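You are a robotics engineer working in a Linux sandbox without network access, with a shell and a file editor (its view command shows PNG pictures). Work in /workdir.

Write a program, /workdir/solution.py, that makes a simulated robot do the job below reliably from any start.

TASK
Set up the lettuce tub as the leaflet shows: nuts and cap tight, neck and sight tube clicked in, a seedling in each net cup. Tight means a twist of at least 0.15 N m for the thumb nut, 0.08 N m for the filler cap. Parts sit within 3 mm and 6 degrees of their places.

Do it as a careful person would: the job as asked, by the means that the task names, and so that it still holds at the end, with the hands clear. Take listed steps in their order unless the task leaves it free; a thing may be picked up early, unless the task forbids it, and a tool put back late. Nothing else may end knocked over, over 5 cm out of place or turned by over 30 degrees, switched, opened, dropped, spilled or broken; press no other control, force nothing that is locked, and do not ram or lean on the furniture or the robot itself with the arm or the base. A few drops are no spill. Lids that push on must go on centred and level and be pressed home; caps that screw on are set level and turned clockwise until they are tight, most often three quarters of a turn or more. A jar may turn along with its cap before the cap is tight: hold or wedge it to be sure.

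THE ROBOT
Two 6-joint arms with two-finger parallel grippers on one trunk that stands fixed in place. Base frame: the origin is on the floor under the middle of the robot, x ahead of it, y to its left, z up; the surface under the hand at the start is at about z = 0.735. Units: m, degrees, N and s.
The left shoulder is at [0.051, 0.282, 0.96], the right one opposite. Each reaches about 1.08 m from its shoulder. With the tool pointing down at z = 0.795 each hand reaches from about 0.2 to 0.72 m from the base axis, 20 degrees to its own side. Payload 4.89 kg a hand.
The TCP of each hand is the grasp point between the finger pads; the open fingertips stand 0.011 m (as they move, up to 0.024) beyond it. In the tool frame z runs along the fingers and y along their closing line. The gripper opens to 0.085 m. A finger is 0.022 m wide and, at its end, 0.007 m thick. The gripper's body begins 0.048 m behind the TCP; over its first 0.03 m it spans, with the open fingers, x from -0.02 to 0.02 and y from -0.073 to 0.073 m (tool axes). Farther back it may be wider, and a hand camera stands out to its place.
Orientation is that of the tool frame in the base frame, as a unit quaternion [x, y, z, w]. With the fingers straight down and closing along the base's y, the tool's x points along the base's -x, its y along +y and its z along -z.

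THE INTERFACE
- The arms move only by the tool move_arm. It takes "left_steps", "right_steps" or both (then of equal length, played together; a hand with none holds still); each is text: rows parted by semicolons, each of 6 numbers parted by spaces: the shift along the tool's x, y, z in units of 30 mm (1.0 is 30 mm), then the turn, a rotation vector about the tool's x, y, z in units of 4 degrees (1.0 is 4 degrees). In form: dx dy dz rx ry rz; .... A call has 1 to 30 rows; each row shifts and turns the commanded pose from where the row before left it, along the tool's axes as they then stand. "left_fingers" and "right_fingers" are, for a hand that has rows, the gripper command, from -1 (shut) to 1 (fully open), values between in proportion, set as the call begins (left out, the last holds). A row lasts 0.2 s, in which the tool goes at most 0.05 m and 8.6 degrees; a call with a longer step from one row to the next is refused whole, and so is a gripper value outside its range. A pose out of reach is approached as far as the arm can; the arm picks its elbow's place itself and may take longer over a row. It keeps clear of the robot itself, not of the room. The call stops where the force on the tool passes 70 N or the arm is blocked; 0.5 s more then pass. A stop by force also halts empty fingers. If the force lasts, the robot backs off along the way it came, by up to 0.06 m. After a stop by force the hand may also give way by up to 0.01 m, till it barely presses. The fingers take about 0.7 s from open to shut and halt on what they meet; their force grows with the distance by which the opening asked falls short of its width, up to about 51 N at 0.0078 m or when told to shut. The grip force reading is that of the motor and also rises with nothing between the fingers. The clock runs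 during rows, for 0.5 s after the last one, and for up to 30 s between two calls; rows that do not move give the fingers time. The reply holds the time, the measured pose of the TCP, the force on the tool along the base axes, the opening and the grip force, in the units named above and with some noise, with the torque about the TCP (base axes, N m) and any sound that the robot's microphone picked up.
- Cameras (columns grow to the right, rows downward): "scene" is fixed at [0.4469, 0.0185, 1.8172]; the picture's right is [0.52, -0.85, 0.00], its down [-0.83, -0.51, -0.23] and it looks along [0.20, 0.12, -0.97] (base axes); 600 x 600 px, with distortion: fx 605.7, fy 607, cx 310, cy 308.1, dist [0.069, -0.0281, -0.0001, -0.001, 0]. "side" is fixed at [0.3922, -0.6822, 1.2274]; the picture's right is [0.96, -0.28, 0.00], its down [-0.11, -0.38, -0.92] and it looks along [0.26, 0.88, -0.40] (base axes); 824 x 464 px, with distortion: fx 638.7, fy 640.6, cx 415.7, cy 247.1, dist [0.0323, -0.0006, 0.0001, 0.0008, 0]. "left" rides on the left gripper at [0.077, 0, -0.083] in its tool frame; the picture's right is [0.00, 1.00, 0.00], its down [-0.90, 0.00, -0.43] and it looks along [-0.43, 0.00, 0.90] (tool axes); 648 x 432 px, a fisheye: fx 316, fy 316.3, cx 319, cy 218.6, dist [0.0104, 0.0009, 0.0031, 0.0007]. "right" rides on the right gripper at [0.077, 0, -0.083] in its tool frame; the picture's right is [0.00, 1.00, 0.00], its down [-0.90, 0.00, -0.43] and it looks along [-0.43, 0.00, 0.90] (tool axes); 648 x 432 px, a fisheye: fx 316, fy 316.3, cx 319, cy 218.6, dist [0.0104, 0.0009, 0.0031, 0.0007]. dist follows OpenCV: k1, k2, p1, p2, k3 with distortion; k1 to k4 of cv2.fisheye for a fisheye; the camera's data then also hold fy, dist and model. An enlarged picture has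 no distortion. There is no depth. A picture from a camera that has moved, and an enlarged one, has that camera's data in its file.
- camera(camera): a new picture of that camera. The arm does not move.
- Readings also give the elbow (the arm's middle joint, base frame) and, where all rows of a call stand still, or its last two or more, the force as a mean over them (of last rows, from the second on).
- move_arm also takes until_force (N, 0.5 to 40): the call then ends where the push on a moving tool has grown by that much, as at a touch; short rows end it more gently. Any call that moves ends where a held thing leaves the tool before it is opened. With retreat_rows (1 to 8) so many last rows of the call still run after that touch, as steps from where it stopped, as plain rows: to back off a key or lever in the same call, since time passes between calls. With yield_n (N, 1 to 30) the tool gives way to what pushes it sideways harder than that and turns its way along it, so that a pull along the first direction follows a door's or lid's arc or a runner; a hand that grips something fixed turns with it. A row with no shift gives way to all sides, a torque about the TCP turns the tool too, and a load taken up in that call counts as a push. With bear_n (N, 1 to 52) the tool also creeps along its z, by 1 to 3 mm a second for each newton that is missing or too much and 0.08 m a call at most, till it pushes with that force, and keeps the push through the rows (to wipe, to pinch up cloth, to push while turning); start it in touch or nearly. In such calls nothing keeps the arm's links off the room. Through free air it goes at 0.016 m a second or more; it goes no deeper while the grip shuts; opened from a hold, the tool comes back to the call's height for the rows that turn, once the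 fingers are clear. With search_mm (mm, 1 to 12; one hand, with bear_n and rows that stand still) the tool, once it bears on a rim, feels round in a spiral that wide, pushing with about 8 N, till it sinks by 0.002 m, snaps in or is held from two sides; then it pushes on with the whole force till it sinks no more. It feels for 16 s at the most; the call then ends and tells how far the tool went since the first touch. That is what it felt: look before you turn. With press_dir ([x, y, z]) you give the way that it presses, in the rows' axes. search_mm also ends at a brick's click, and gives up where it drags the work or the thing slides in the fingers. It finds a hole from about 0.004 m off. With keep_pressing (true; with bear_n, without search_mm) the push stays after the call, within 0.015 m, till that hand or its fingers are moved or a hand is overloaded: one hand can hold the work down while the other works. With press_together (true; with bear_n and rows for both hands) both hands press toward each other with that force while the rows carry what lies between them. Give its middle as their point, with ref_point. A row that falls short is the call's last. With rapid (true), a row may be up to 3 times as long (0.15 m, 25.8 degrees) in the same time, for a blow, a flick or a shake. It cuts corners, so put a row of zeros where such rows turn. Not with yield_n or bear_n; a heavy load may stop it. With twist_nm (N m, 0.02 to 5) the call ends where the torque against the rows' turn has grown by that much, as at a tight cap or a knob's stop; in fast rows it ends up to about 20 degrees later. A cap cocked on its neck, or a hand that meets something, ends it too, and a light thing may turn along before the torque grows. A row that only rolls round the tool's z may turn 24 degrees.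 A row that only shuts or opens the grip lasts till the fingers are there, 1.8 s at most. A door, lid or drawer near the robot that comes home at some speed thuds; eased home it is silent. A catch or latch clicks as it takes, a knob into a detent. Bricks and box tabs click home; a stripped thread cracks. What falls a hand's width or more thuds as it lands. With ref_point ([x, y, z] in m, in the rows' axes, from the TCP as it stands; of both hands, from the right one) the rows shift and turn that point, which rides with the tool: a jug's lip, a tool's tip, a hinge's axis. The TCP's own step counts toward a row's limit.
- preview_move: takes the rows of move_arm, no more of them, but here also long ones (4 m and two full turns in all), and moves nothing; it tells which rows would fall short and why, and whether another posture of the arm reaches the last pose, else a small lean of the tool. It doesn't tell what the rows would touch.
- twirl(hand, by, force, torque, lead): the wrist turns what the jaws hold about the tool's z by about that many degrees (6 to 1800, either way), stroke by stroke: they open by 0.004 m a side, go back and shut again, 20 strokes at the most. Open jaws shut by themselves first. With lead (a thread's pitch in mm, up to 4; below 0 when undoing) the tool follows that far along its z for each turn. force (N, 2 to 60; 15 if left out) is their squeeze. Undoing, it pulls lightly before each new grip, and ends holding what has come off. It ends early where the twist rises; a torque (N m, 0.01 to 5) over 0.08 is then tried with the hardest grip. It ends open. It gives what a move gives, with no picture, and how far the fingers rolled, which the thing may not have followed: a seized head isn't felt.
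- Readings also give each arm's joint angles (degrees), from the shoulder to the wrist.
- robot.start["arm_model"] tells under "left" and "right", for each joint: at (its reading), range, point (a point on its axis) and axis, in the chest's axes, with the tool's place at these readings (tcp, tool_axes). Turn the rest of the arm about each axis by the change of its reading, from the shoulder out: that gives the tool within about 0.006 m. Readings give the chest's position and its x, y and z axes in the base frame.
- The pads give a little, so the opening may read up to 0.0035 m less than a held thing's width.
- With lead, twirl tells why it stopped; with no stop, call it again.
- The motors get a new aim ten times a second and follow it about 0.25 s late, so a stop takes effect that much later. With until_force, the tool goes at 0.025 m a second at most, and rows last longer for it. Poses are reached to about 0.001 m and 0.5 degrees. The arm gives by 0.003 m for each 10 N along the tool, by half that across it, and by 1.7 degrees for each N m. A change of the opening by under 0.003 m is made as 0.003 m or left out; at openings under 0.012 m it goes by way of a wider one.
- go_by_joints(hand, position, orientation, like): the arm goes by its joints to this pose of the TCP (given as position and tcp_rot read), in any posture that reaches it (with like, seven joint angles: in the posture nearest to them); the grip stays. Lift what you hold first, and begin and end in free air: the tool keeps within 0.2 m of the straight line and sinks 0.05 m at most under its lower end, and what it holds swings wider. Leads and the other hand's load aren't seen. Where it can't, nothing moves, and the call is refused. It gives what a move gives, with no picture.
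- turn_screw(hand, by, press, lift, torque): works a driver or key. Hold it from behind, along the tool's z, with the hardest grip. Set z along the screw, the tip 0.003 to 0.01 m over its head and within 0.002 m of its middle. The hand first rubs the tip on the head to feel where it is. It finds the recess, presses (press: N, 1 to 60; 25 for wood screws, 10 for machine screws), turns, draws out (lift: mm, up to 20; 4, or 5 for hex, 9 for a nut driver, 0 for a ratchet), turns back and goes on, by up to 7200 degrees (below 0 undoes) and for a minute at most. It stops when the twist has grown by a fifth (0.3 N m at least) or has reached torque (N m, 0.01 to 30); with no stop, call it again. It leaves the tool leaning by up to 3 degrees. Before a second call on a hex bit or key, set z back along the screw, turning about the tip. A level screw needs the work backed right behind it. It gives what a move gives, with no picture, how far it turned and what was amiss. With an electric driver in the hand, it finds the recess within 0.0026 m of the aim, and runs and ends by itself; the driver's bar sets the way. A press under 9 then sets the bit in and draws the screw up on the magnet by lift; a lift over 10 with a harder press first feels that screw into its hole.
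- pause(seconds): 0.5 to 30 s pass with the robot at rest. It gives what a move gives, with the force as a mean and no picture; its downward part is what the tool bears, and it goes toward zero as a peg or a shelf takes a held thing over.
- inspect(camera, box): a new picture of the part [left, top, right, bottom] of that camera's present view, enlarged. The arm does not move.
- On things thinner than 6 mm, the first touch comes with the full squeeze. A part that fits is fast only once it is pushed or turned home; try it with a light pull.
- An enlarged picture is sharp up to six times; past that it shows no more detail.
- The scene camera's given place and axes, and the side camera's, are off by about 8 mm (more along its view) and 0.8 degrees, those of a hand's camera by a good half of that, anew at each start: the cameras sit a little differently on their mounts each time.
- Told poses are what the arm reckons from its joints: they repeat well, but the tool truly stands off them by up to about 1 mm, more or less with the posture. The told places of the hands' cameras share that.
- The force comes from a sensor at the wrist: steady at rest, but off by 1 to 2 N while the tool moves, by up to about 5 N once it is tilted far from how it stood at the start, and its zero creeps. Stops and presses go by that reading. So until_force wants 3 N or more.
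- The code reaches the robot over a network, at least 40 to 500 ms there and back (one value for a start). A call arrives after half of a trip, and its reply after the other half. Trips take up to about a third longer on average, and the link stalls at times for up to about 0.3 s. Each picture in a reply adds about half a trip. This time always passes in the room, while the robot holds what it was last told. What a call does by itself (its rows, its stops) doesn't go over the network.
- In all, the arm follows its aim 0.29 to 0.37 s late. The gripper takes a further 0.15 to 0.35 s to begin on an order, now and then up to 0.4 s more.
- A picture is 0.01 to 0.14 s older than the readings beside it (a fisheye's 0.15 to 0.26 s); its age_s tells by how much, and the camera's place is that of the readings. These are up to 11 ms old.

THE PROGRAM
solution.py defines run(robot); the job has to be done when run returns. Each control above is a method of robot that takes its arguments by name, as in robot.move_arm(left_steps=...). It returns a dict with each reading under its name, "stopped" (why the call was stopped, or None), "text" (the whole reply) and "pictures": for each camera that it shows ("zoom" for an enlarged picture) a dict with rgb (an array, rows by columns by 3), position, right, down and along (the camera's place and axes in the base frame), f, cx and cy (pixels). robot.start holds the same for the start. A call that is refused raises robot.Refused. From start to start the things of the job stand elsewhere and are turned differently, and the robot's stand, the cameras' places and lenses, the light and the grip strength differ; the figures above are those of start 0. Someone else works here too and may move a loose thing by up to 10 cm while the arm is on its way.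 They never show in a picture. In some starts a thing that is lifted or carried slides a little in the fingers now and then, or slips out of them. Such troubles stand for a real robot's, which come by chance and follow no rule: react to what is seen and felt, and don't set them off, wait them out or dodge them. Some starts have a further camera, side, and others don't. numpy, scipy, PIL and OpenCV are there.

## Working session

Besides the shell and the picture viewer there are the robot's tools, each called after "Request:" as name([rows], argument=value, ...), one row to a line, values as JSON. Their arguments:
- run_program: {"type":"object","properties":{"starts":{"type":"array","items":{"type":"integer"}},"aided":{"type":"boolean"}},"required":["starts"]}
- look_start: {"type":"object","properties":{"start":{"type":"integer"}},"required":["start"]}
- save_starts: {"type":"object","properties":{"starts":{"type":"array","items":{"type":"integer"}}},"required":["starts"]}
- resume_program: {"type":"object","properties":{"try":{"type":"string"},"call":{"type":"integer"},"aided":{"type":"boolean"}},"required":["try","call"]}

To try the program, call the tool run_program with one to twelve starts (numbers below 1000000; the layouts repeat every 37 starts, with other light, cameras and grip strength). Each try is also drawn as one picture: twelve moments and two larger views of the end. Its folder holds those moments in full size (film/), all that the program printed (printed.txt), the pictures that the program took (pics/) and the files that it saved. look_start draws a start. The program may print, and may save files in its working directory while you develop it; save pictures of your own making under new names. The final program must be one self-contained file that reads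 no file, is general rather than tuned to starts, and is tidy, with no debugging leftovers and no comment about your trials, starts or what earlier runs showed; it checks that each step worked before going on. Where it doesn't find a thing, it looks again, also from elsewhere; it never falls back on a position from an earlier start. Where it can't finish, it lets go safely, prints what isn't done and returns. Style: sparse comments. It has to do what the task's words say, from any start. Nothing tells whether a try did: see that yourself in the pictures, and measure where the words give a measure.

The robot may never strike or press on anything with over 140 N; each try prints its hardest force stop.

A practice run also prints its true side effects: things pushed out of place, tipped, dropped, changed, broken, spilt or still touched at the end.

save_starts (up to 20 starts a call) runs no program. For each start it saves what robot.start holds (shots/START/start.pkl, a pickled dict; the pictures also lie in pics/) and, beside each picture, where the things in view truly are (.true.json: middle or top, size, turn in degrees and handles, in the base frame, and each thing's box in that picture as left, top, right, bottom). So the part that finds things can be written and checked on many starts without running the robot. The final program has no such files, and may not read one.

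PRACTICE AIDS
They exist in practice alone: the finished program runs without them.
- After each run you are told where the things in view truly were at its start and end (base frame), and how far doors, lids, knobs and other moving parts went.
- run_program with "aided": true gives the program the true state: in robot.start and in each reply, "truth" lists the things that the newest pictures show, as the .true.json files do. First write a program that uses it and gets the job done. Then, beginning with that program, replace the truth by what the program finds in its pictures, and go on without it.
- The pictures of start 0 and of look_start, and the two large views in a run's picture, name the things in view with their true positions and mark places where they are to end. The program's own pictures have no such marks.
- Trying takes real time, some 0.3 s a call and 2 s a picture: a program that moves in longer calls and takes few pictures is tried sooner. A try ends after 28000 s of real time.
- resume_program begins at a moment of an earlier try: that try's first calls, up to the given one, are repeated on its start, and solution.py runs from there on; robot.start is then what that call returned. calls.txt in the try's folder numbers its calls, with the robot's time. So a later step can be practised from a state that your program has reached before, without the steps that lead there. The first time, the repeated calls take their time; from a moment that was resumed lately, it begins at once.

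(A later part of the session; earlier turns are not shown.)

```bash
cd /workdir && cat src/2_*.py
```

```text
# ---------------------------------------------------------------- vision

CAMERA_AT = np.array([77, 0, -83]) * MM
CAMERA_AXES = turn([0, -25.5, 0]) @ turn([0, 0, 90])
UNSURE = 0.35


def tip_depth(width):
    """How far the fingertips stand beyond the TCP."""
    return 0.0245 - 0.05715 + np.sqrt(0.05715 ** 2 - (width / 2 - 0.0054) ** 2)


class Camera:
    """What is learnt of a hand camera: how it sits off its told place, and its colour cast."""

    def __init__(self):
        self.shift, self.twist, self.cast = np.zeros(3), np.eye(3), np.zeros(3)


class View:
    """An enlarged picture from a hand camera."""

    def __init__(self, picture, camera, width):
        self.camera, self.width = camera, width
        self.rgb = np.ascontiguousarray(picture['rgb'], np.uint8)
        self.f, self.centre = picture['f'], np.array([picture['cx'], picture['cy']]) - 0.5
        self.told_eye = np.array(picture['position'])
        self.told_axes = frame(np.array(picture['along']), np.array(picture['right']))
        self.tool_R = self.told_axes @ CAMERA_AXES.T
        self.tool_p = self.told_eye - self.tool_R @ CAMERA_AT
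        self.weigh()

    @property
    def eye(self):
        return self.told_eye + self.told_axes @ self.camera.shift

    @property
    def axes(self):
        return self.told_axes @ self.camera.twist

    def project(self, points):
        local = (points - self.eye) @ self.axes
        return local[..., :2] * (self.f / np.maximum(local[..., 2:], 0.01)) + self.centre

    def rays(self, pixels):
        return unit(np.insert((pixels - self.centre) / self.f, 2, 1, -1)) @ self.axes.T

    def index(self, pixels):
        """Rows and columns; what lies outside the picture falls on its border."""
        column, row = np.moveaxis(np.clip(pixels + 0.5, 0, np.array(self.rgb.shape[1::-1]) - 1).astype(int), -1, 0)
        return row, column

    def cover(self, mask, points):
        pixels = np.clip(self.project(points), -9000, 9000).astype(np.int32)
        cv2.fillConvexPoly(mask, cv2.convexHull(pixels), 1)
        return mask

    def screen(self, things):
        """From now on what lies within the outlines of these things counts as hidden."""
        self.hidden = self.blind.astype(np.uint8)
        for thing in things:
            self.cover(self.hidden, thing.hull)

    def grain(self, thing):
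        return norm(thing.middle - self.eye) / self.f / max(self.shows(thing), 0.01) ** 4

    def allows(self, thing):
        """Whether the thing shows where it is thought to be, or may be hidden there."""
        return likeness(thing.shape, thing.p[None], thing.R[None], [self])[0] > 0.65 * self.shows(thing) - 0.2

    def shows(self, thing):
        """The share of a thing that is in plain sight."""
        points = thing.shape.spots(thing.p[None], thing.R[None], self.eye)[0][0, :48]
        return 1 - self.hidden[self.index(self.project(points))].mean()

    def log(self):
        return np.log(cv2.GaussianBlur(self.rgb.astype(np.float32), (0, 0), 0.8) + 12)

    def weigh(self):
        """Marks what the fingers hide, and rates how well each pixel shows each colour."""
        blind = np.pad(np.zeros(np.array(self.rgb.shape[:2]) - 6, np.uint8), 3, constant_values=1)
        y, z = self.width / 2 / MM, tip_depth(self.width) / MM
        for side in (-1, 1):
            for half, corners in ((12, [(y - 1, z + 1), (y + 9, z + 1), (y + 16, z - 20), (y - 1, z - 38)]),
                                  (15, [(y - 1, z - 38), (y + 16, z - 20), (y + 33, z - 48), (68, -80), (10, -80)])):
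                points = np.array([(s * half, side * a, b) for a, b in corners for s in (-1, 1)]) * MM
                self.cover(blind, placed(points, self.tool_p, self.tool_R))
        self.blind, self.hidden = blind > 0, blind
        red, green, blue = np.moveaxis(self.log() - self.camera.cast.astype(np.float32), -1, 0)
        light = (red + green + blue) / 3
        red, blue, light = red - green, blue - green, light - np.percentile(light[~self.blind][::7], 70)
        self.evidence = np.empty((PIT + 1, *light.shape), np.uint8)
        size = int(0.009 * self.f / (self.eye[2] - 0.75)) | 1
        pits = cv2.morphologyEx(light, cv2.MORPH_BLACKHAT, np.ones((size, size)))
        self.evidence[PIT] = 255 * np.clip((pits - 0.1) / 0.25, 0, 1)
        for layer, (hue, width, widening, strength, lightness) in zip(self.evidence, COLOURS.values()):
            c, s, _ = heading(hue).tolist()
            along, across = c * red + s * blue, np.abs(c * blue - s * red)
            margin = np.min([width + widening * along - across, along - strength[0], strength[1] - along - 0.15 * light,
                             (light - lightness[0]) / 6, (lightness[1] - light) / 6], 0)
            layer[:] = 255 * np.clip(0.5 + margin / 0.05, 0, 1)

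    def tell_from_shade(self, thing):
        """Narrows what counts as soil to the hue of a lying plug, which is less yellow than wood in shade."""
        if thing.shape is not SEEDLING or thing.tilt < 30:
            return
        hue, soil = cv2.GaussianBlur(self.log() @ [0.68, -1.41, 0.73], (0, 0), 2), self.evidence[SOIL]
        own = hue[self.cover(np.zeros_like(soil), thing.hull) * soil > 128]
        if len(own):
            soil[:] = np.clip(255 * (hue - np.percentile(own, 70) + 0.038) / 0.02, 0, soil)

    def sample(self, pixels):
        x, y = np.moveaxis(pixels.astype(np.float32), -1, 0)
        return cv2.remap(self.rgb, x, y, cv2.INTER_LINEAR, borderMode=cv2.BORDER_REPLICATE).astype(np.float32)


def balance(views, table):
    """Sets their camera's colour cast from points on the bare table."""
    shades = []
    for view in views:
        index = view.index(view.project(table))
        shades.append(view.log()[index][~view.blind[index]])
    shades = np.concatenate(shades)
    views[0].camera.cast = np.median(shades - shades[:, 1:2], 0) - TABLE_HUE
    for view in views:
        view.weigh()


def likeness(shape, p, R, views):
    """For many poses, how well the shape's colours fill its outline and stop there."""
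    total = 0
    for view in views:
        points, colour = shape.spots(p, R, view.eye)
        index = view.index(view.project(points))
        evidence = np.where(view.hidden[index], UNSURE, view.evidence[(colour, *index)] / 255)
        beyond = evidence[:, 48:] * np.where(colour[:, 48:] == SOIL, 0.35, 0.7)  # shadows pass for soil
        total = total + evidence[:, :48].mean(1) - beyond.mean(1)
    return total / len(views)


def settle(thing, views, slack, axes=np.eye(3)):
    """Shakes a thing into the pose of best likeness; slack is in mm along and degrees about the axes."""
    shape, mean, scatter = thing.shape, np.zeros(6), np.eye(6)
    for _ in range(5):
        steps = RNG.multivariate_normal(mean, scatter, 100)
        steps[0] = mean
        R = turn(steps[:, 3:] * slack[3:] @ axes.T) @ thing.R
        p = thing.middle + steps[:, :3] * slack[:3] @ axes.T * MM - R @ shape.middle
        scores = likeness(shape, p, R, views)
        best = np.argsort(0.01 * dot(steps, steps) - scores)[:15]
        mean, scatter = steps[best].mean(0), 0.7 * np.cov(steps[best].T) + 0.3 * scatter
    thing.p, thing.R, thing.score = p[best[0]], R[best[0]], scores[best[0]]


def match(thing, view, reach):
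    """Finds the thing's edges in a view: points, normals of their planes of sight, weights, outline's length."""
    points, tangent, outward, colour = thing.shape.edges(thing.p, thing.R, view.eye)
    pixels = view.project(points)
    keep = view.hidden[view.index(pixels)] == 0
    if not keep.any():
        return np.zeros((0, 3)), np.zeros((0, 3)), np.zeros(0), 0
    points, tangent, outward, colour, pixels = (v[keep] for v in (points, tangent, outward, colour, pixels))
    along = unit(view.project(points + 1e-4 * tangent) - pixels)
    across = along[:, ::-1] * [1, -1]
    facing = np.sign(dot(view.project(points + 1e-4 * outward) - pixels, across))
    span = max(reach * MM * view.f / norm(thing.middle - view.eye), 1.5)
    pitch = max(0.5, span / 12)
    t = pitch * np.arange(-int(span / pitch) - 8, int(span / pitch) + 9)
    line = pixels[:, None] + t[:, None] * across[:, None]
    shades = sum(view.sample(line + k * pitch * along[:, None]) for k in (-2, 0, 2)) / 3
    change = gaussian_filter1d(shades, 1.8, 1, 1) / np.sqrt(shades.mean(2, keepdims=True) + 20)
    evidence = view.evidence[(colour[:, None], *view.index(line))] / 255
    beyond = facing[:, None] * t > 0
    own, other = (np.einsum('nt,ntc->nc', w / w.sum(1, keepdims=True), shades)
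                  for w in ((evidence ** 2 + 0.01) * (1.05 - beyond), ((1 - evidence) ** 2 + 0.01) * (0.05 + beyond)))
    key = other - own
    key = unit(key - own * (dot(own, key) / (dot(own, own) + 3600))[:, None])  # blind to shading
    inner = facing[:, None] == 0
    slope = np.where(inner, norm(change), np.maximum(facing[:, None] * dot(change, key[:, None]), 0))
    drop = np.clip(-10 * facing[:, None] * gaussian_filter1d(evidence, 4, 1, 1), 0, 1)
    worth = np.minimum(slope / 0.3, 1) * np.where(inner, 0.5 if reach < 1.5 else 0.1, 0.15 + drop)
    peak = (slope >= np.roll(slope, 1, 1)) & (slope > np.roll(slope, -1, 1)) & (np.abs(t) <= span)
    worth = worth * (peak & (view.hidden[view.index(line)] == 0))
    i = np.clip(np.argmax(worth * np.sqrt(slope) * np.exp(-0.7 * (t / span) ** 2), 1), 1, len(t) - 2)
    row = np.arange(len(i))
    a, b, c = (slope[row, i + k] for k in (-1, 0, 1))
    found = t[i] + pitch * np.clip(0.5 * (a - c) / np.minimum(a - 2 * b + c, -1e-9), -1, 1)
    normal = unit(np.cross(view.rays(pixels + found[:, None] * across), tangent))
    return points, normal, worth[row, i], np.count_nonzero(facing)


def align(thing, views, slack, axes=np.eye(3), reaches=(3, 2, 1.2, 0.8, 0.6), camera=None):
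    """Fits a thing's edges, and a camera's seat if one is given. Returns a rating of the fit, near 1 if good."""
    start, unknowns = thing.copy(), 12 if camera else 6
    prior = np.diag(1 / np.r_[slack, 6, 6, 6, 1, 1, 1][:unknowns] ** 2)
    for reach in reaches:
        rows, gaps, worth, outline = [], [], [], 0
        for view in views:
            points, normal, weight, outer = match(thing, view, reach)
            outline += outer
            arm, sight = points - thing.middle, points - view.eye
            rows.append(np.c_[normal @ axes, np.radians(np.cross(arm, normal) @ axes / MM),
                              -normal @ view.told_axes, np.radians(np.cross(normal, sight) @ view.told_axes / MM)])
            gaps.append(dot(normal, sight) / MM)
            worth.append(weight)
        rows, gaps, worth = np.concatenate(rows)[:, :unknowns], np.concatenate(gaps), np.concatenate(worth)
        if len(gaps) < 12:
            return 0.0
        gone = np.r_[(thing.middle - start.middle) @ axes / MM, turn_of(thing.R @ start.R.T) @ axes]
        if camera:
            gone = np.r_[gone, camera.shift / MM, turn_of(camera.twist)]
        step = np.zeros(unknowns)
        for scale in (0.8, 0.4, 0.25, 0.25):
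            weight = worth / (1 + ((gaps + rows @ step) / (scale * reach)) ** 2) * 1200 * len(views) / len(gaps)
            step = -np.linalg.solve(rows.T * weight @ rows + prior, rows.T * weight @ gaps + prior @ gone)
        middle = thing.middle + axes @ step[:3] * MM
        thing.R = turn(axes @ step[3:6]) @ thing.R
        thing.p = middle - thing.R @ thing.shape.middle
        if camera:
            camera.shift, camera.twist = camera.shift + step[6:9] * MM, turn(step[9:]) @ camera.twist
    fits = np.minimum(worth / 0.3, 1) / (1 + ((gaps + rows @ step) / max(0.35, 0.4 * reach)) ** 2)
    return (np.sum(fits) - 0.3 * len(fits)) / (0.5 * max(outline, 12))


def locate(shape, centre, distance, yaws, views):
    """Finds a level plate within some distance of a point, and turned by one of the yaws."""
    steps = np.arange(-distance, distance, 0.012)
    x, y, yaw = np.array(list(product(steps, steps, yaws))).T
    p, R = centre + np.c_[x, y, 0 * x], turn(yaw[:, None] * UP)
    scores = np.concatenate([likeness(shape, p[i:i + 2000], R[i:i + 2000], views) for i in range(0, len(p), 2000)])
    thing = Thing(shape, p[np.argmax(scores)], R[np.argmax(scores)])
    settle(thing, views, np.array([6, 6, 0.1, 0.01, 0.01, 4]))
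    return thing
```

```bash
cd /workdir && cat src/3_*.py src/4_*.py
```

```text
# ---------------------------------------------------------------- the bench

# Boxes in mm from the middle of the tub's rim: their ranges of x, y and z.
TABLE = (-385, 430, -650, 550, -999, -79)
BOARD = (-120, 210, -430, 430, -99, -70)
BASIN = (-85, 85, -140, 140, -99, -66.5)
SOCKET = (157, 177, -384, -364, -99, -66.5)
CLOTH = (-95, 145, -650, -436, -99, -35)
RACK = (150, 190, -200, 200, -99, -60)
HOLDERS = [(150, 180, -308, -272, -99, -61), (147, 183, -397, -353, -99, -61)]
CLEATS = [(-100, -85, -82, 82, -99, -58), (85, 100, -82, 82, -99, -58), (-52, 52, -154, -140, -99, -58),
          (-52, 52, 140, 154, -99, -58)]
WALLS = [(425, 999, -999, 999, -999, 999), (-999, 999, 540, 999, -999, 999)]
FIXTURES = [TABLE, BOARD, CLOTH, RACK, *HOLDERS, *CLEATS, *WALLS]
LID_TOP = 6
COUNTS = {CUP: 6, SEEDLING: 6, FLOAT: 1, NECK: 1, CAP: 1, NUT: 2, TUBE: 1}
FLAT = np.array([1, 1, 0.005, 0.001, 0.001, 0.001])


def within(local, box, margin=0):
    x, y = local[..., 0], local[..., 1]
    return (x > box[0] - margin) & (x < box[1] + margin) & (y > box[2] - margin) & (y < box[3] + margin)


def tilted(tilts, step):
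    """Axes with these tilts, towards all sides; and the tilt of each."""
    tilts, azimuths = np.array([(t, a) for t in tilts for a in range(0, 360, step if t % 180 else 360)], float).T
    return frame(leaning(tilts, azimuths), heading(azimuths + 90)), tilts


class Bench:
    """What is known of the things on the table."""

    def __init__(self, tub):
        self.tub, self.lid, self.loose, self.fitted, self.missing = tub, None, [], [], None
        self.leaflet = Thing(LEAFLET, tub.at(305, 15, 54), tub.R @ turn([0, -61.5, 0]))

    @property
    def closed(self):
        return self.lid in self.fitted

    def all(self, shape):
        return [t for t in [self.lid] + self.loose if t and t.shape is shape]

    def done(self, shape):
        return [t for t in self.fitted if t.shape is shape]

    def goal(self, shape, at):
        base = self.lid if self.closed else self.tub
        return Thing(shape, base.at(*at), base.R)

    def ground(self, points):
        local = self.tub.local(points)
        places = [within(local, box) for box in (BASIN, SOCKET, BOARD)]
        heights = [LID_TOP if self.closed else BASIN[5], SOCKET[5], BOARD[5]]
        return self.tub.p[2] + MM * np.select(places, heights, TABLE[5])

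    def clearance(self, points, *but):
        """How far points are from everything known, in mm and up to about 80. CROWN leaves out the leaf tips."""
        local = self.tub.local(points)
        low, high = local.reshape(-1, 3).min(0), local.reshape(-1, 3).max(0)
        found = np.full(points.shape[:-1], 99.0)
        for box in FIXTURES:
            if np.all(box[::2] < high + 30) and np.all(box[1::2] > low - 30):
                found = np.minimum(found, box_distance(local, box))
        things = {self.tub, self.leaflet, self.lid, *self.loose, *self.fitted} - {None, *but}
        for thing in things | {t.copy(CROWN) for t in things if t.shape is SEEDLING and CROWN not in but}:
            corners = self.tub.local(thing.hull)
            near = np.all((local > corners.min(0) - 80) & (local < corners.max(0) + 80), -1)
            found[near] = np.minimum(found[near], thing.distance(points[near]))
        return found

    def screen(self, view, thing=None):
        """Counts as hidden what the other known things may cover."""
        things = [t for t in self.loose + self.fitted if t is not thing]
        if thing and thing.middle[2] < self.tub.p[2]:
            view.screen(things)
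        else:
            view.screen([t for t in things if t.shape is not LID and not (thing and t in self.done(CUP))])

    def cover_leaflet(self, view, mask):
        stand = [self.leaflet.at(-5, y, -150) for y in (-250, 250)]
        return view.cover(mask, np.r_[1.05 * self.leaflet.hull - 0.05 * self.leaflet.p, stand])

    def find_leaflet(self, views):
        along = np.arange(-320, 320, 2)
        foot, white = np.array([self.leaflet.at(-135, y, 0) for y in along]), 0
        for view in views:
            view.screen([self.tub])
            index = view.index(view.project(foot))
            white = white + (view.evidence[WHITE][index] / 255 - 0.5) * ~view.blind[index]
        self.leaflet.p = self.leaflet.at(0, along[np.argmax(np.convolve(white, np.ones(210), 'same'))], 0)
        align(self.leaflet, views, np.array([5, 5, 0.1, 0.01, 0.01, 1]), reaches=(10, 6, 4, 2))

    def blind_to(self, shape, view):
        """The part of a view in which a shape cannot be made out."""
        mask = self.cover_leaflet(view, view.hidden.copy())
        for white in {self.tub, self.lid} - {None} if shape is TUBE else ():
            view.cover(mask, white.hull)
        return mask

    def guesses(self, shape, view):
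        """Poses at rest for which the shape's middle lies among its colours."""
        shut = self.blind_to(shape, view)
        step = max(int(0.4 * min(shape.radius, 0.02) * view.f / (view.eye[2] - self.tub.p[2] + 0.07)), 3)
        near = cv2.blur(view.evidence[shape.palette].max(0) * (1 - shut), (3 * step, 3 * step))
        return self.rests(shape, view, np.argwhere(near[::step, ::step] > 70)[:, ::-1] * float(step))

    def rests(self, shape, view, pixels):
        """The poses at rest in which the shape's middle shows at these pixels."""
        rays = view.rays(pixels)
        rays = rays[rays[:, 2] < -0.3][:, None]
        R, tilts = tilted(shape.rests, 10 if shape is FLOAT else 30)
        floor = self.tub.p[2] + MM * (LID_TOP if self.closed else TABLE[5])
        for _ in range(3):
            middle = view.eye + rays * ((floor + shape.sole(tilts) - view.eye[2]) / rays[..., 2])[..., None]
            floor = self.ground(middle)
        local = self.tub.local(middle)
        seed, rest = np.nonzero(within(local, TABLE, -30) & ~within(local, CLOTH) & (local[..., 0] < 330))
        return middle[seed, rest] - R[rest] @ shape.middle, R[rest]

    def best_pose(self, shape, p, R, scores, views):
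        """Tries the ways of resting near the best guess, and lets the edges choose."""
        middle, axis, stereo = p + R @ shape.middle, R[..., 2], len(views) > 1
        upright = (axis[:, 2] > 0.99) & (np.abs(p[:, 2] - self.ground(p)) < MM)
        near = norm(middle - middle[np.argmax(scores)]) < 0.012 + shape.height / 4
        left, found = np.where(near & (scores > scores.max() - 0.35), 1 + scores + upright, -1), []
        while left.max() > 0 and len(found) < (8 if stereo else 4):
            i = np.argmax(left)
            left[upright if upright[i] else angle(axis, axis[i]) < (45 if stereo else 65)] = -1
            thing = Thing(shape, p[i], R[i])
            slack = 3 * FLAT if upright[i] else np.array([3, 3, 3 if stereo else 1, 10, 10, 10])
            settle(thing, views, slack)
            edges = align(thing, views, slack / (1 if stereo else 3), reaches=(2, 1.2, 0.9, 0.7)[:3 + stereo])
            thing.score = likeness(shape, thing.p[None], thing.R[None], views)[0]
            usual = 0.05 * (thing.tilt < 120) + upright[i] * (0.04 if stereo else 0.22)
            found.append((thing.score + 0.3 * edges + usual, thing))
        return max(found, key=lambda v: v[0])[1]

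    def enough(self, shape):
        """The least likeness that counts as a find; it is less for a part that has long been missing."""
        return 0.45 if shape is self.missing else 0.55

    def keep(self, thing, view):
        self.screen(view, thing)
        if not self.closed:
            view.cover(view.hidden, self.tub.hull)
        if view.allows(thing) and not any(thing.overlaps(other) for other in self.loose):
            self.loose.append(thing)

    def scan(self, view):
        """Brings the list of loose things up to date with a view."""
        known, self.loose = sorted(self.loose, key=lambda t: norm(t.middle - view.eye)), []
        view.screen([])
        for thing in [t for t in known if view.grain(t) > t.grain]:
            self.keep(thing, view)
        self.screen(view)
        guesses = {shape: self.guesses(shape, view) for shape, count in COUNTS.items() if count > len(self.done(shape))}
        for margin, shape in product((0.17, 0), guesses):
            (p, R), enough = guesses[shape], self.enough(shape) + margin
            while len(p):
                scores = likeness(shape, p, R, [view])
                p, R, scores = (v[scores > 0.3] for v in (p, R, scores))
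                if not len(p) or scores.max() < enough - 0.2:
                    break
                thing = self.best_pose(shape, p, R, scores, [view])
                if thing.score < enough:
                    break
                thing.grain = view.grain(thing) * (0.85 / thing.score) ** 4
                self.loose.append(thing)
                view.cover(view.hidden, thing.hull)
            guesses[shape] = p, R
        for thing in known:
            self.keep(thing, view)

    def stand_up(self, thing, views, floor):
        """Refits a thing as standing straight at a height."""
        thing.p, thing.R = thing.middle * [1, 1, 0] + floor * UP, frame(UP, thing.R[:, 0])
        align(thing, views, 2 * FLAT, reaches=(2, 1.2, 0.8, 0.6))

    def lay_down(self, thing):
        """Sets a thing on the ground if it seems to be sunk, or to float a little."""
        gap = np.min(thing.hull[:, 2] - self.ground(thing.hull))
        thing.p = thing.p - min(np.clip(gap, 0, 2.5 * MM), thing.hull[:, 2].min() - self.ground(thing.middle)) * UP

    def face_leaves(self, thing, views):
        """Turns a standing seedling's x along its longest leaves."""
        yaws = np.arange(0.0, 360, 10)
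        tips = thing.p + MM * np.array([r * heading(yaws) + h * UP for r, h in product((15, 17, 19), (70, 74, 78))])
        leafy = np.min([view.evidence[LEAF][view.index(view.project(tips))] for view in views], 0).mean(0)
        x, y, _ = leafy @ heading(2 * yaws)
        thing.R = turn(np.degrees(np.arctan2(y, x)) / 2 * UP)

    def study(self, thing, views):
        """Works out from two views how a thing lies."""
        shape = thing.shape
        self.loose = [t for t in self.loose if t is thing or t.score > thing.score or not t.meets(thing)]
        for view in views:
            self.screen(view, thing)
            if shape is TUBE:
                view.hidden = self.blind_to(shape, view)
            view.tell_from_shade(thing)
        p, R = map(np.concatenate, zip(self.guesses(shape, views[-1]), ([thing.p], [thing.R]),
                                       *[self.rests(shape, view, view.project(thing.middle[None])) for view in views]))
        near = norm(p + R @ shape.middle - thing.middle) < 0.015 + shape.height / 2
        p, R = p[near], R[near]
        sight = thing.middle - views[-1].eye
        p, R = np.r_[p, p + 6 * MM * sight / sight[2]], np.r_[R, R]
        found = self.best_pose(shape, p, R, likeness(shape, p, R, views), views)
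        thing.p, thing.R, thing.score = found.p, found.R, found.score
        floor = min(self.ground(thing.p + 6 * MM * heading(np.arange(0.0, 360, 45))), key=lambda z: abs(z - thing.p[2]))
        if thing.tilt < 8 and abs(thing.p[2] - floor) < 8 * MM:
            self.stand_up(thing, views, self.ground(thing.p) if shape is SEEDLING else floor)
            if shape is SEEDLING:
                self.face_leaves(thing, views)
        else:
            thing.R = frame(thing.axis, UP)
            self.lay_down(thing)

    def confirm(self, thing, view, earlier):
        """Refines a thing's pose with the last view before the grip."""
        before = thing.copy()
        self.screen(view, thing)
        if thing.shape is LID:
            align(thing, [view], np.array([3, 3, 0.5, 0.3, 0.3, 1]))
        elif thing.tilt < 1:
            settle(thing, [view], 1.5 * FLAT)
            self.stand_up(thing, [view], before.p[2])
        else:
            view.tell_from_shade(thing)
            align(thing, earlier + [view, view], np.array([2, 2, 2, 6, 6, 6]))
        thing.score = likeness(thing.shape, thing.p[None], thing.R[None], [view])[0]
        if thing.shape is not LID and thing.tilt >= 1:
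            self.lay_down(thing)
        least = (self.enough(thing.shape) + 0.05) * view.shows(thing) - 0.1
        if thing.score < least or norm(thing.middle - before.middle) > 5 * MM:
            raise Trouble(f'the {thing.shape.name} is no longer where it was')

    def find_lid(self, views):
        """Looks for the lid on the table, and then on the tub."""
        self.lid = None
        for height, screened in ((-55, [self.tub]), (18, [])):
            points, level = [], self.tub.at(0, 0, height)[2]
            for view in views:
                view.screen(screened)
                self.cover_leaflet(view, view.hidden)
                white = cv2.erode(view.evidence[WHITE] * (1 - view.hidden), np.ones((15, 15)))
                rays = view.rays(np.argwhere(white[::6, ::6] > 200)[:, ::-1] * 6.0)
                points.append(view.eye + rays * ((level - view.eye[2]) / rays[:, 2:]))
            points = np.concatenate(points)
            points = points[within(self.tub.local(points), TABLE, -45)]
            if len(points) > 100:
                lid = locate(LID, np.median(points, 0), 0.09, np.arange(0.0, 360, 6), views)
                if lid.score < 0.7 or not screened:
                    settle(lid, views, np.array([5, 5, 12, 8, 8, 3]))
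                rating = align(lid, views, np.array([9, 9, 4, 3, 3, 5]), reaches=(9, 6, 4, 2.5, 1.5, 1))
                if lid.score + 0.2 * rating > 0.66:
                    self.lid = lid
                    return

    def track(self, goal, view, held):
        """Moves a goal with the cup or the lid that it lies in, to where a view shows that."""
        if goal.shape is SEEDLING:
            base, riders = min(self.done(CUP), key=lambda t: norm(t.p - goal.p)).copy(COLLAR), [goal]
            slack, reaches = 2 * FLAT, (3, 2, 1.2, 0.8, 0.6)
            view.screen(self.done(SEEDLING) + [held.copy(CROWN)])
        else:
            base, riders = self.lid.copy(), self.fitted + [goal]
            slack, reaches = 3 * FLAT + [0, 0, 1.5, 0, 0, 1], (6, 4, 2.5, 1.5, 1, 0.7)
            self.screen(view)
        view.cover(view.hidden, held.hull)
        seen = base.copy()
        if align(seen, [view], slack, reaches=reaches) > 0.5 or goal.shape is SEEDLING:
            seen.p = seen.p * [1, 1, 0] + base.p * UP
            for thing in riders:
                thing.move_with(base, seen)

    def shows_in_place(self, goal, view):
        mark = goal.copy(MARKS[goal.shape])
        view.screen([t.copy(mark.shape) for t in self.done(goal.shape) if t is not goal])
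        settle(mark, [view], 1.5 * FLAT)
        return mark.score > 0.55 and norm(mark.p - goal.p) < 5 * MM


# ---------------------------------------------------------------- arms

OPEN = 0.085


@lru_cache(None)
def gripper(opening):
    """Spheres that fill the hand at an opening in mm: their centres in the tool frame and radii in mm."""
    y, tip = opening / 2, tip_depth(opening * MM) / MM
    half = [(x, y + t, tip, 0) for x in (-11, -5.5, 0, 5.5, 11) for t in (0, 7)]
    half += [(x, y + t, tip - back, 0) for back, thick in ((8, 9), (18, 12), (30, 14))
             for x in (-11, 0, 11) for t in (0, thick)]
    half += [(0, y + 10, tip - 40, 11), (0, y + 20, tip - 51, 13), (0, y / 2 + 30, -64, 20), (0, 20, -68, 20)]
    spheres = np.array([(x, side * y, z, r) for x, y, z, r in half for side in (-1, 1)]
                       + [(0, 0, z, 42) for z in (-110, -150, -190)]
                       + [(82, 0, -100, 26), (52, 0, -104, 20), (-42, 0, -102, 22), (0, 0, -242, 58)])
    return spheres[:, :3] * MM, spheres[:, 3]


class Arm:
    """One arm with its hand and camera. Poses are those of the TCP as the camera's data give it."""

    def __init__(self, robot, side, sounds):
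        self.robot, self.side, self.mirror = robot, side, 1 if side == 'left' else -1
        self.shoulder = np.array([0.06, 0.42 * self.mirror, 0.96])
        self.camera, self.bias, self.load, self.sounds = Camera(), np.zeros(3), None, sounds
        self.read(robot.start)

    def read(self, reply):
        self.p = np.array(reply[self.side + '_position']) + self.bias
        self.R = Rotation.from_quat(reply[self.side + '_tcp_rot']).as_matrix()
        self.torque = np.array(reply[self.side + '_wrist_torque'])
        self.width, self.squeeze = reply[self.side + '_gripper_width'], reply[self.side + '_grasp_force']
        self.stopped = reply.get('stopped') or ''
        self.sounds += re.findall('snap|pop', str(reply.get('heard')))

    def call(self, control, **arguments):
        try:
            return getattr(self.robot, control)(**arguments)
        except self.robot.Refused as refusal:
            raise Trouble(f'the robot refused: {refusal}') from refusal

    @property
    def held(self):
        return self.load.carried_by(self.p, self.R)

    def wrist(self, p, z):
        """The direction of the wrist's middle link, its two joints, and how much reach is left."""
        out = p - 0.242 * z - self.shoulder
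        aside = np.arcsin(np.minimum(0.134 / norm(out[..., :2]), 1))
        ahead = heading(np.degrees(np.arctan2(out[..., 1], out[..., 0]) + self.mirror * aside))
        left = np.cross(UP, ahead)
        link = unit(np.cross(z, left))
        joint = out - 0.1 * link
        joints = self.shoulder + np.stack([joint, joint + 0.127 * self.mirror * left], -2)
        return link, joints, 0.816 - np.hypot(dot(joint, ahead), joint[..., 2])

    def spare(self, p, z):
        """How far a pose lies within the room that the arm works in."""
        wrist = (p - 0.242 * z)[..., :2]
        own, other = (norm(wrist - self.shoulder[:2] * [1, side]) for side in (1, -1))
        return np.min([self.wrist(p, z)[2], wrist[..., 0] - 0.21, self.mirror * wrist[..., 1] + 0.28,
                       own - 0.295, other - 0.35], 0)

    def roll(self, p, R):
        link = self.wrist(p, R[..., 2])[0]
        return np.degrees(np.arctan2(dot(link, R[..., 1]), -dot(link, R[..., 0])))

    def axes(self, p, z, roll):
        return frame(z, -self.wrist(p, z)[0]) @ turn(np.multiply.outer(roll, UP))

    def body(self, p, R, opening):
        """Spheres that fill the hand and the wrist in these poses."""
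        centres, radii = gripper(round(opening / MM))
        return np.concatenate([placed(centres, p, R), self.wrist(p, R[..., 2])[1]], -2), np.r_[radii, 62, 66]

    def play(self, rows, opening=None, **options):
        if opening is not None:
            options[self.side + '_fingers'] = float(np.clip(2 * opening / OPEN - 1, -1, 1))
        for first in range(0, len(rows), 30):
            text = ';'.join(' '.join(f'{v:.5f}' for v in row) for row in rows[first:first + 30])
            self.read(self.call('move_arm', **{self.side + '_steps': text}, **options))
            if self.stopped:
                break

    def follow(self, p, R, still=2, **options):
        """Goes through the poses, one to a row."""
        p, R = np.r_[[self.p], p], np.r_[[self.R], R]
        shifts = np.einsum('nij,ni->nj', R[:-1], np.diff(p, axis=0)) / 0.03
        turns = turn_of(np.swapaxes(R[:-1], 1, 2) @ R[1:]) / 4
        self.play(np.r_[np.c_[shifts, turns], np.zeros((still, 6))], **options)

    def line(self, p, R=None, step=0.03, **options):
        swing = turn_of(self.R.T @ (self.R if R is None else R))
        t = np.linspace(0, 1, int(max(norm(p - self.p) / step, norm(swing) / 6)) + 2)[1:, None]
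        self.follow(self.p + t * (p - self.p), self.R @ turn(t * swing), **options)

    def adjust(self, p, R):
        """Comes to rest at a pose close by."""
        for _ in range(3):
            if norm((p - self.p) * [1, 1, 0.6]) < 0.6 * MM and norm(turn_of(self.R.T @ R)) < 0.4:
                break
            self.line(p, R)

    def feel_down(self, z, slow=0.0, force=4):
        """Goes straight down to a height, slowly at the end. Tells whether it touched something."""
        fast = max(self.p[2] - z - slow, 0)
        drops = np.r_[np.linspace(0, fast, int(fast / 0.005) + 2)[1:],
                      np.linspace(fast, self.p[2] - z, int(slow / 0.0016) + 2)[1:]]
        self.follow(self.p - drops[:, None] * UP, np.tile(self.R, (len(drops), 1, 1)), until_force=force)
        return bool(self.stopped)

    def press(self, force, rows=8, **options):
        self.play(np.zeros((rows, 6)), bear_n=force, **options)

    def grip(self, opening):
        self.play(np.zeros((1, 6)), opening)
        if self.stopped:
            self.play(np.zeros((1, 6)), opening)

    def twirl(self, by, lead, **options):
        """Returns how far in mm the turns made would take a thread."""
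        reply = self.call('twirl', hand=self.side, by=by, lead=lead, force=20, **options)
        self.read(reply)
        return abs(float(reply.get('fingers rolled', 0)) * lead) / 360

    def look(self, centre, half):
        """An enlarged picture of the square round a point."""
        corners = centre + half * np.array(list(product((-1, 0, 1), (-1, 0, 1), (0,))))
        sight = (corners - self.p - self.R @ CAMERA_AT) @ self.R @ CAMERA_AXES
        pixels = [324, 216] + 317 * unit(sight[:, :2]) * np.arctan2(norm(sight[:, :2]), sight[:, 2])[:, None]
        box = np.r_[np.clip(pixels.min(0), 0, [580, 370]), np.clip(pixels.max(0), 60, [648, 432])]
        reply = self.call('inspect', camera=self.side, box=[int(v) for v in box])
        view = View(reply['pictures']['zoom'], self.camera, self.width)
        self.bias, self.p = self.bias + view.tool_p - self.p, view.tool_p
        return view
```

```bash
cd /workdir && cat src/5_*.py
```

```text
# ---------------------------------------------------------------- grips

# Where on its axis a part is held, how far past that the fingertips reach, its width there and the
# opening to ask for, all in mm. The first hold is the best.
HOLDS = {
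    FLOAT: [(75, 13, 5, 0), (48, 6, 5, 0), (14, 4, 30, 24), (14, 0, 30, 24)],
    NUT: [(9, 5.5, 25.6, 0), (9, 2, 25.6, 0), (9, -1, 25.6, 0)],
    TUBE: [(46, 20, 18, 0), (32, 5, 18, 0), (44, 4, 18, 0), (32, 2.5, 18, 0), (44, 1, 18, 0), (22, 1, 18, 0),
           (38, -1.5, 18, 0)],
    NECK: [(19, 5, 25.7, 0), (23.5, 3, 25.7, 0), (9, 5, 36, 0), (9, 1, 36, 0)],
    CAP: [(8, 5, 34.8, 28), (8, 1, 34.8, 28), (8, -2, 34.8, 28)],
    CUP: [(43, 4.5, 49, 45), (43, 1.5, 49, 45), (35.6, 7, 52, 46.5), (35.6, 2, 52, 46.5)],
    SEEDLING: [(48, 7, 34.5, 32.3), (48, 3, 34.5, 32.3), (42, 5, 33.5, 32.3), (30, 5, 32.5, 30.3), (18, 4, 30, 27.8)],
    LID: [(13, 10, 12, 0)],
}
LEANS = (0, 10, 20, 32, 45, 55, 63, 72, 90, 110, 125, 138)
SPINS = turn(np.arange(0, 360, 15)[:, None] * UP)


class Grip:
    """A pose of the tool in a part's own frame, with the openings that go with it."""

    def __init__(self, hold, rank, lean, roll, play):
        height, reach, self.width, self.ask = np.array(hold) * MM
        self.lean, self.opening = lean, self.width + play * MM
        self.R = turn([0, 180.0 + lean, 0]) @ turn(roll * UP)
        self.p = height * UP + self.R[:, 2] * (reach - tip_depth(self.width))
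        past_axis = reach * abs(self.R[0, 2]) + 6 * MM * abs(self.R[2, 2])
        self.lack = max(4 * MM - past_axis, 0) * (roll == 0)  # a round part slips from so shallow a grip
        self.cost = 0.3 * rank + abs(lean) / 40 + 3 / play + 0.6 * self.lack / MM

    def poses(self, p, R):
        return p + R @ self.p, R @ self.R


@lru_cache(None)
def grips(shape):
    """The grips in which nothing but the pads meets the part."""
    if shape is LID:
        return [Grip(HOLDS[LID][0], 0, 0, roll, 20) for roll in (90, -90)]
    found, length = [], shape.height / MM
    if shape in (TUBE, NECK):
        found = [Grip((length / 2, reach, length, 0), rank, 90, roll, 11)
                 for (rank, reach), roll in product(((4, 4), (6, 0)), (90, -90))]
    for (rank, hold), lean, play in product(enumerate(HOLDS[shape]), {*LEANS, *np.negative(LEANS)}, (13, 6)):
        grip = Grip(hold, rank, lean, 0, play)
        centres, radii = gripper(round(hold[2] + 2))
        pad = np.array(list(product(range(-11, 12), [hold[2] / 2 + 1], tip_depth(grip.width) / MM - np.arange(30))))
        gaps = shape.distance(placed(np.r_[centres, pad * MM], grip.p, grip.R) / MM)
        if np.min(gaps - 1.1 * np.pad(radii, (0, len(pad)))) > 0:
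            found.append(grip)
    return found


def hand_costs(bench, arm, choices, p, R, *but):
    """How awkward each grip is on a part in each of the poses; infinite where it cannot be done."""
    costs = np.full((len(choices), len(R)), np.inf)
    tools = [np.array(v) for v in zip(*[grip.poses(p, R) for grip in choices])]
    spare = np.minimum(*[arm.spare(tools[0] + rise * UP, tools[1][..., 2]) for rise in (0, 0.07)])
    tilt, roll = angle(tools[1][..., 2], -UP), np.abs(arm.roll(*tools))
    usable = (spare > 0.012) & (tilt < 65) & (roll < 168)
    for opening in {grip.opening for grip in choices}:
        these = usable & np.array([grip.opening == opening for grip in choices])[:, None]
        room = np.full(costs.shape, 99.0)
        for rise, weight in ((0, 3), (6, 1), (25, 1), (55, 1)):
            these &= room > 1.5
            if these.any():
                centres, radii = arm.body(tools[0][these] + rise * MM * UP, tools[1][these], opening)
                gaps = (bench.clearance(centres, *but) - radii) * np.where(radii, 0.4, weight)
                room[these] = np.minimum(room[these], gaps.min(-1))
        these &= room > 1.5
        costs[these] = (6 / room + tilt / 50 + (roll / 170) ** 2 + 0.01 / spare)[these]
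    return costs


class Plan:
    """Which arm takes a thing by which grip, and how the thing is turned where it is set down."""

    def __init__(self, arm, grip, thing, goal, cost):
        self.arm, self.grip, self.thing, self.goal, self.cost = arm, grip, thing, goal, cost


def plan(bench, arms, thing, goals, without=(), lean=180, lack=1.5 * MM):
    """The easiest way to bring a thing to the first of the goals that can be reached, or None."""
    choices = [grip for grip in grips(thing.shape) if abs(grip.lean) <= lean and grip.lack <= lack]
    spins = SPINS[:1] if thing.shape is LID else SPINS
    leaves = np.abs(spins[:, 0, 1]) * (thing.shape is SEEDLING and thing.tilt < 1)
    leaves = np.where(leaves < 0.75, 6 * leaves ** 2, np.inf)
    picks = [(arm, leaves + hand_costs(bench, arm, choices, thing.p, thing.R @ spins, thing, *without)) for arm in arms]
    picks = [(arm, pick) for arm, pick in picks if pick.min() < np.inf]
    for goal in goals if picks else ():
        plans, ends = [], spins @ goal.R if goal.tilt < 1 else goal.R @ spins[::12]
        for arm, pick in picks:
            able = np.flatnonzero(np.isfinite(pick.min(1)))
            place = hand_costs(bench, arm, [choices[i] for i in able], goal.p, ends, thing, *without)
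            for i, row in zip(able, place):
                j, k = np.argmin(pick[i] + RNG.uniform(0, 0.1, len(spins))), np.argmin(row)
                grip = copy(choices[i])
                grip.p, grip.R = grip.poses(0, spins[j])
                end = Thing(thing.shape, goal.p, ends[k] @ spins[j].T)
                plans.append(Plan(arm, grip, thing, end, pick[i, j] + row[k] + grip.cost + 0.3 * arms.index(arm)))
        best = min(plans, key=lambda v: v.cost)
        if best.cost < np.inf:
            return best
    return None


def plan_push(bench, arms, thing):
    """The shortest push with shut fingers that takes a thing to where a grip fits, or None."""
    shape, choices = thing.shape, [grip for grip in grips(thing.shape) if not grip.lack]
    tips = [Grip((0, 0, 0, 0), 0, lean, roll, 1) for lean, roll in product((0, 15, -15), range(0, 360, 90))]
    core = thing.p + np.linspace(0.1, 0.9, 5)[:, None] * shape.height * thing.axis
    for length, R in product((0.03, 0.06, 0.1, 0.16, 0.23, 0.3), bench.tub.R @ SPINS[::2]):
        shifts = np.linspace(0, length, int(length / 0.015) + 1)[:, None] * R[:, 0]
        gaps = bench.clearance(core + shifts[:, None], thing)
        fall = bench.ground(thing.middle) - bench.ground(thing.middle + shifts[-1])
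        if np.any(gaps < np.minimum(gaps[0], shape.radius / MM) - 4) or abs(fall) > 0.012:
            continue
        goal = Thing(shape, thing.p + shifts[-1] - max(fall, 0) * UP, thing.R)
        if min(hand_costs(bench, arm, choices, goal.p, goal.R @ SPINS, thing).min() for arm in arms) > 3:
            continue
        behind = thing.middle - (np.max((thing.middle - thing.hull) @ R[:, 0]) + 0.017) * R[:, 0]
        path, plans = np.r_[shifts, [shifts[-1] + 0.01 * R[:, 0]]], []
        for arm, axes, aside, rise in product(arms, (R, R @ turn(90 * UP)), (0, -6, 6), (-5, 3)):
            p = behind + (aside * R[:, 1] + rise * UP) * MM
            costs = hand_costs(bench, arm, tips, p + path, np.tile(axes, (len(path), 1, 1)), thing).max(1)
            costs += [tip.cost + 0.05 * (abs(aside) + rise) for tip in tips]
            plans.append((costs.min(), arm, *tips[np.argmin(costs)].poses(p, axes), path[-1]))
        cost, *best = min(plans, key=lambda v: v[0])
        if cost < np.inf:
            return best
    return None
```

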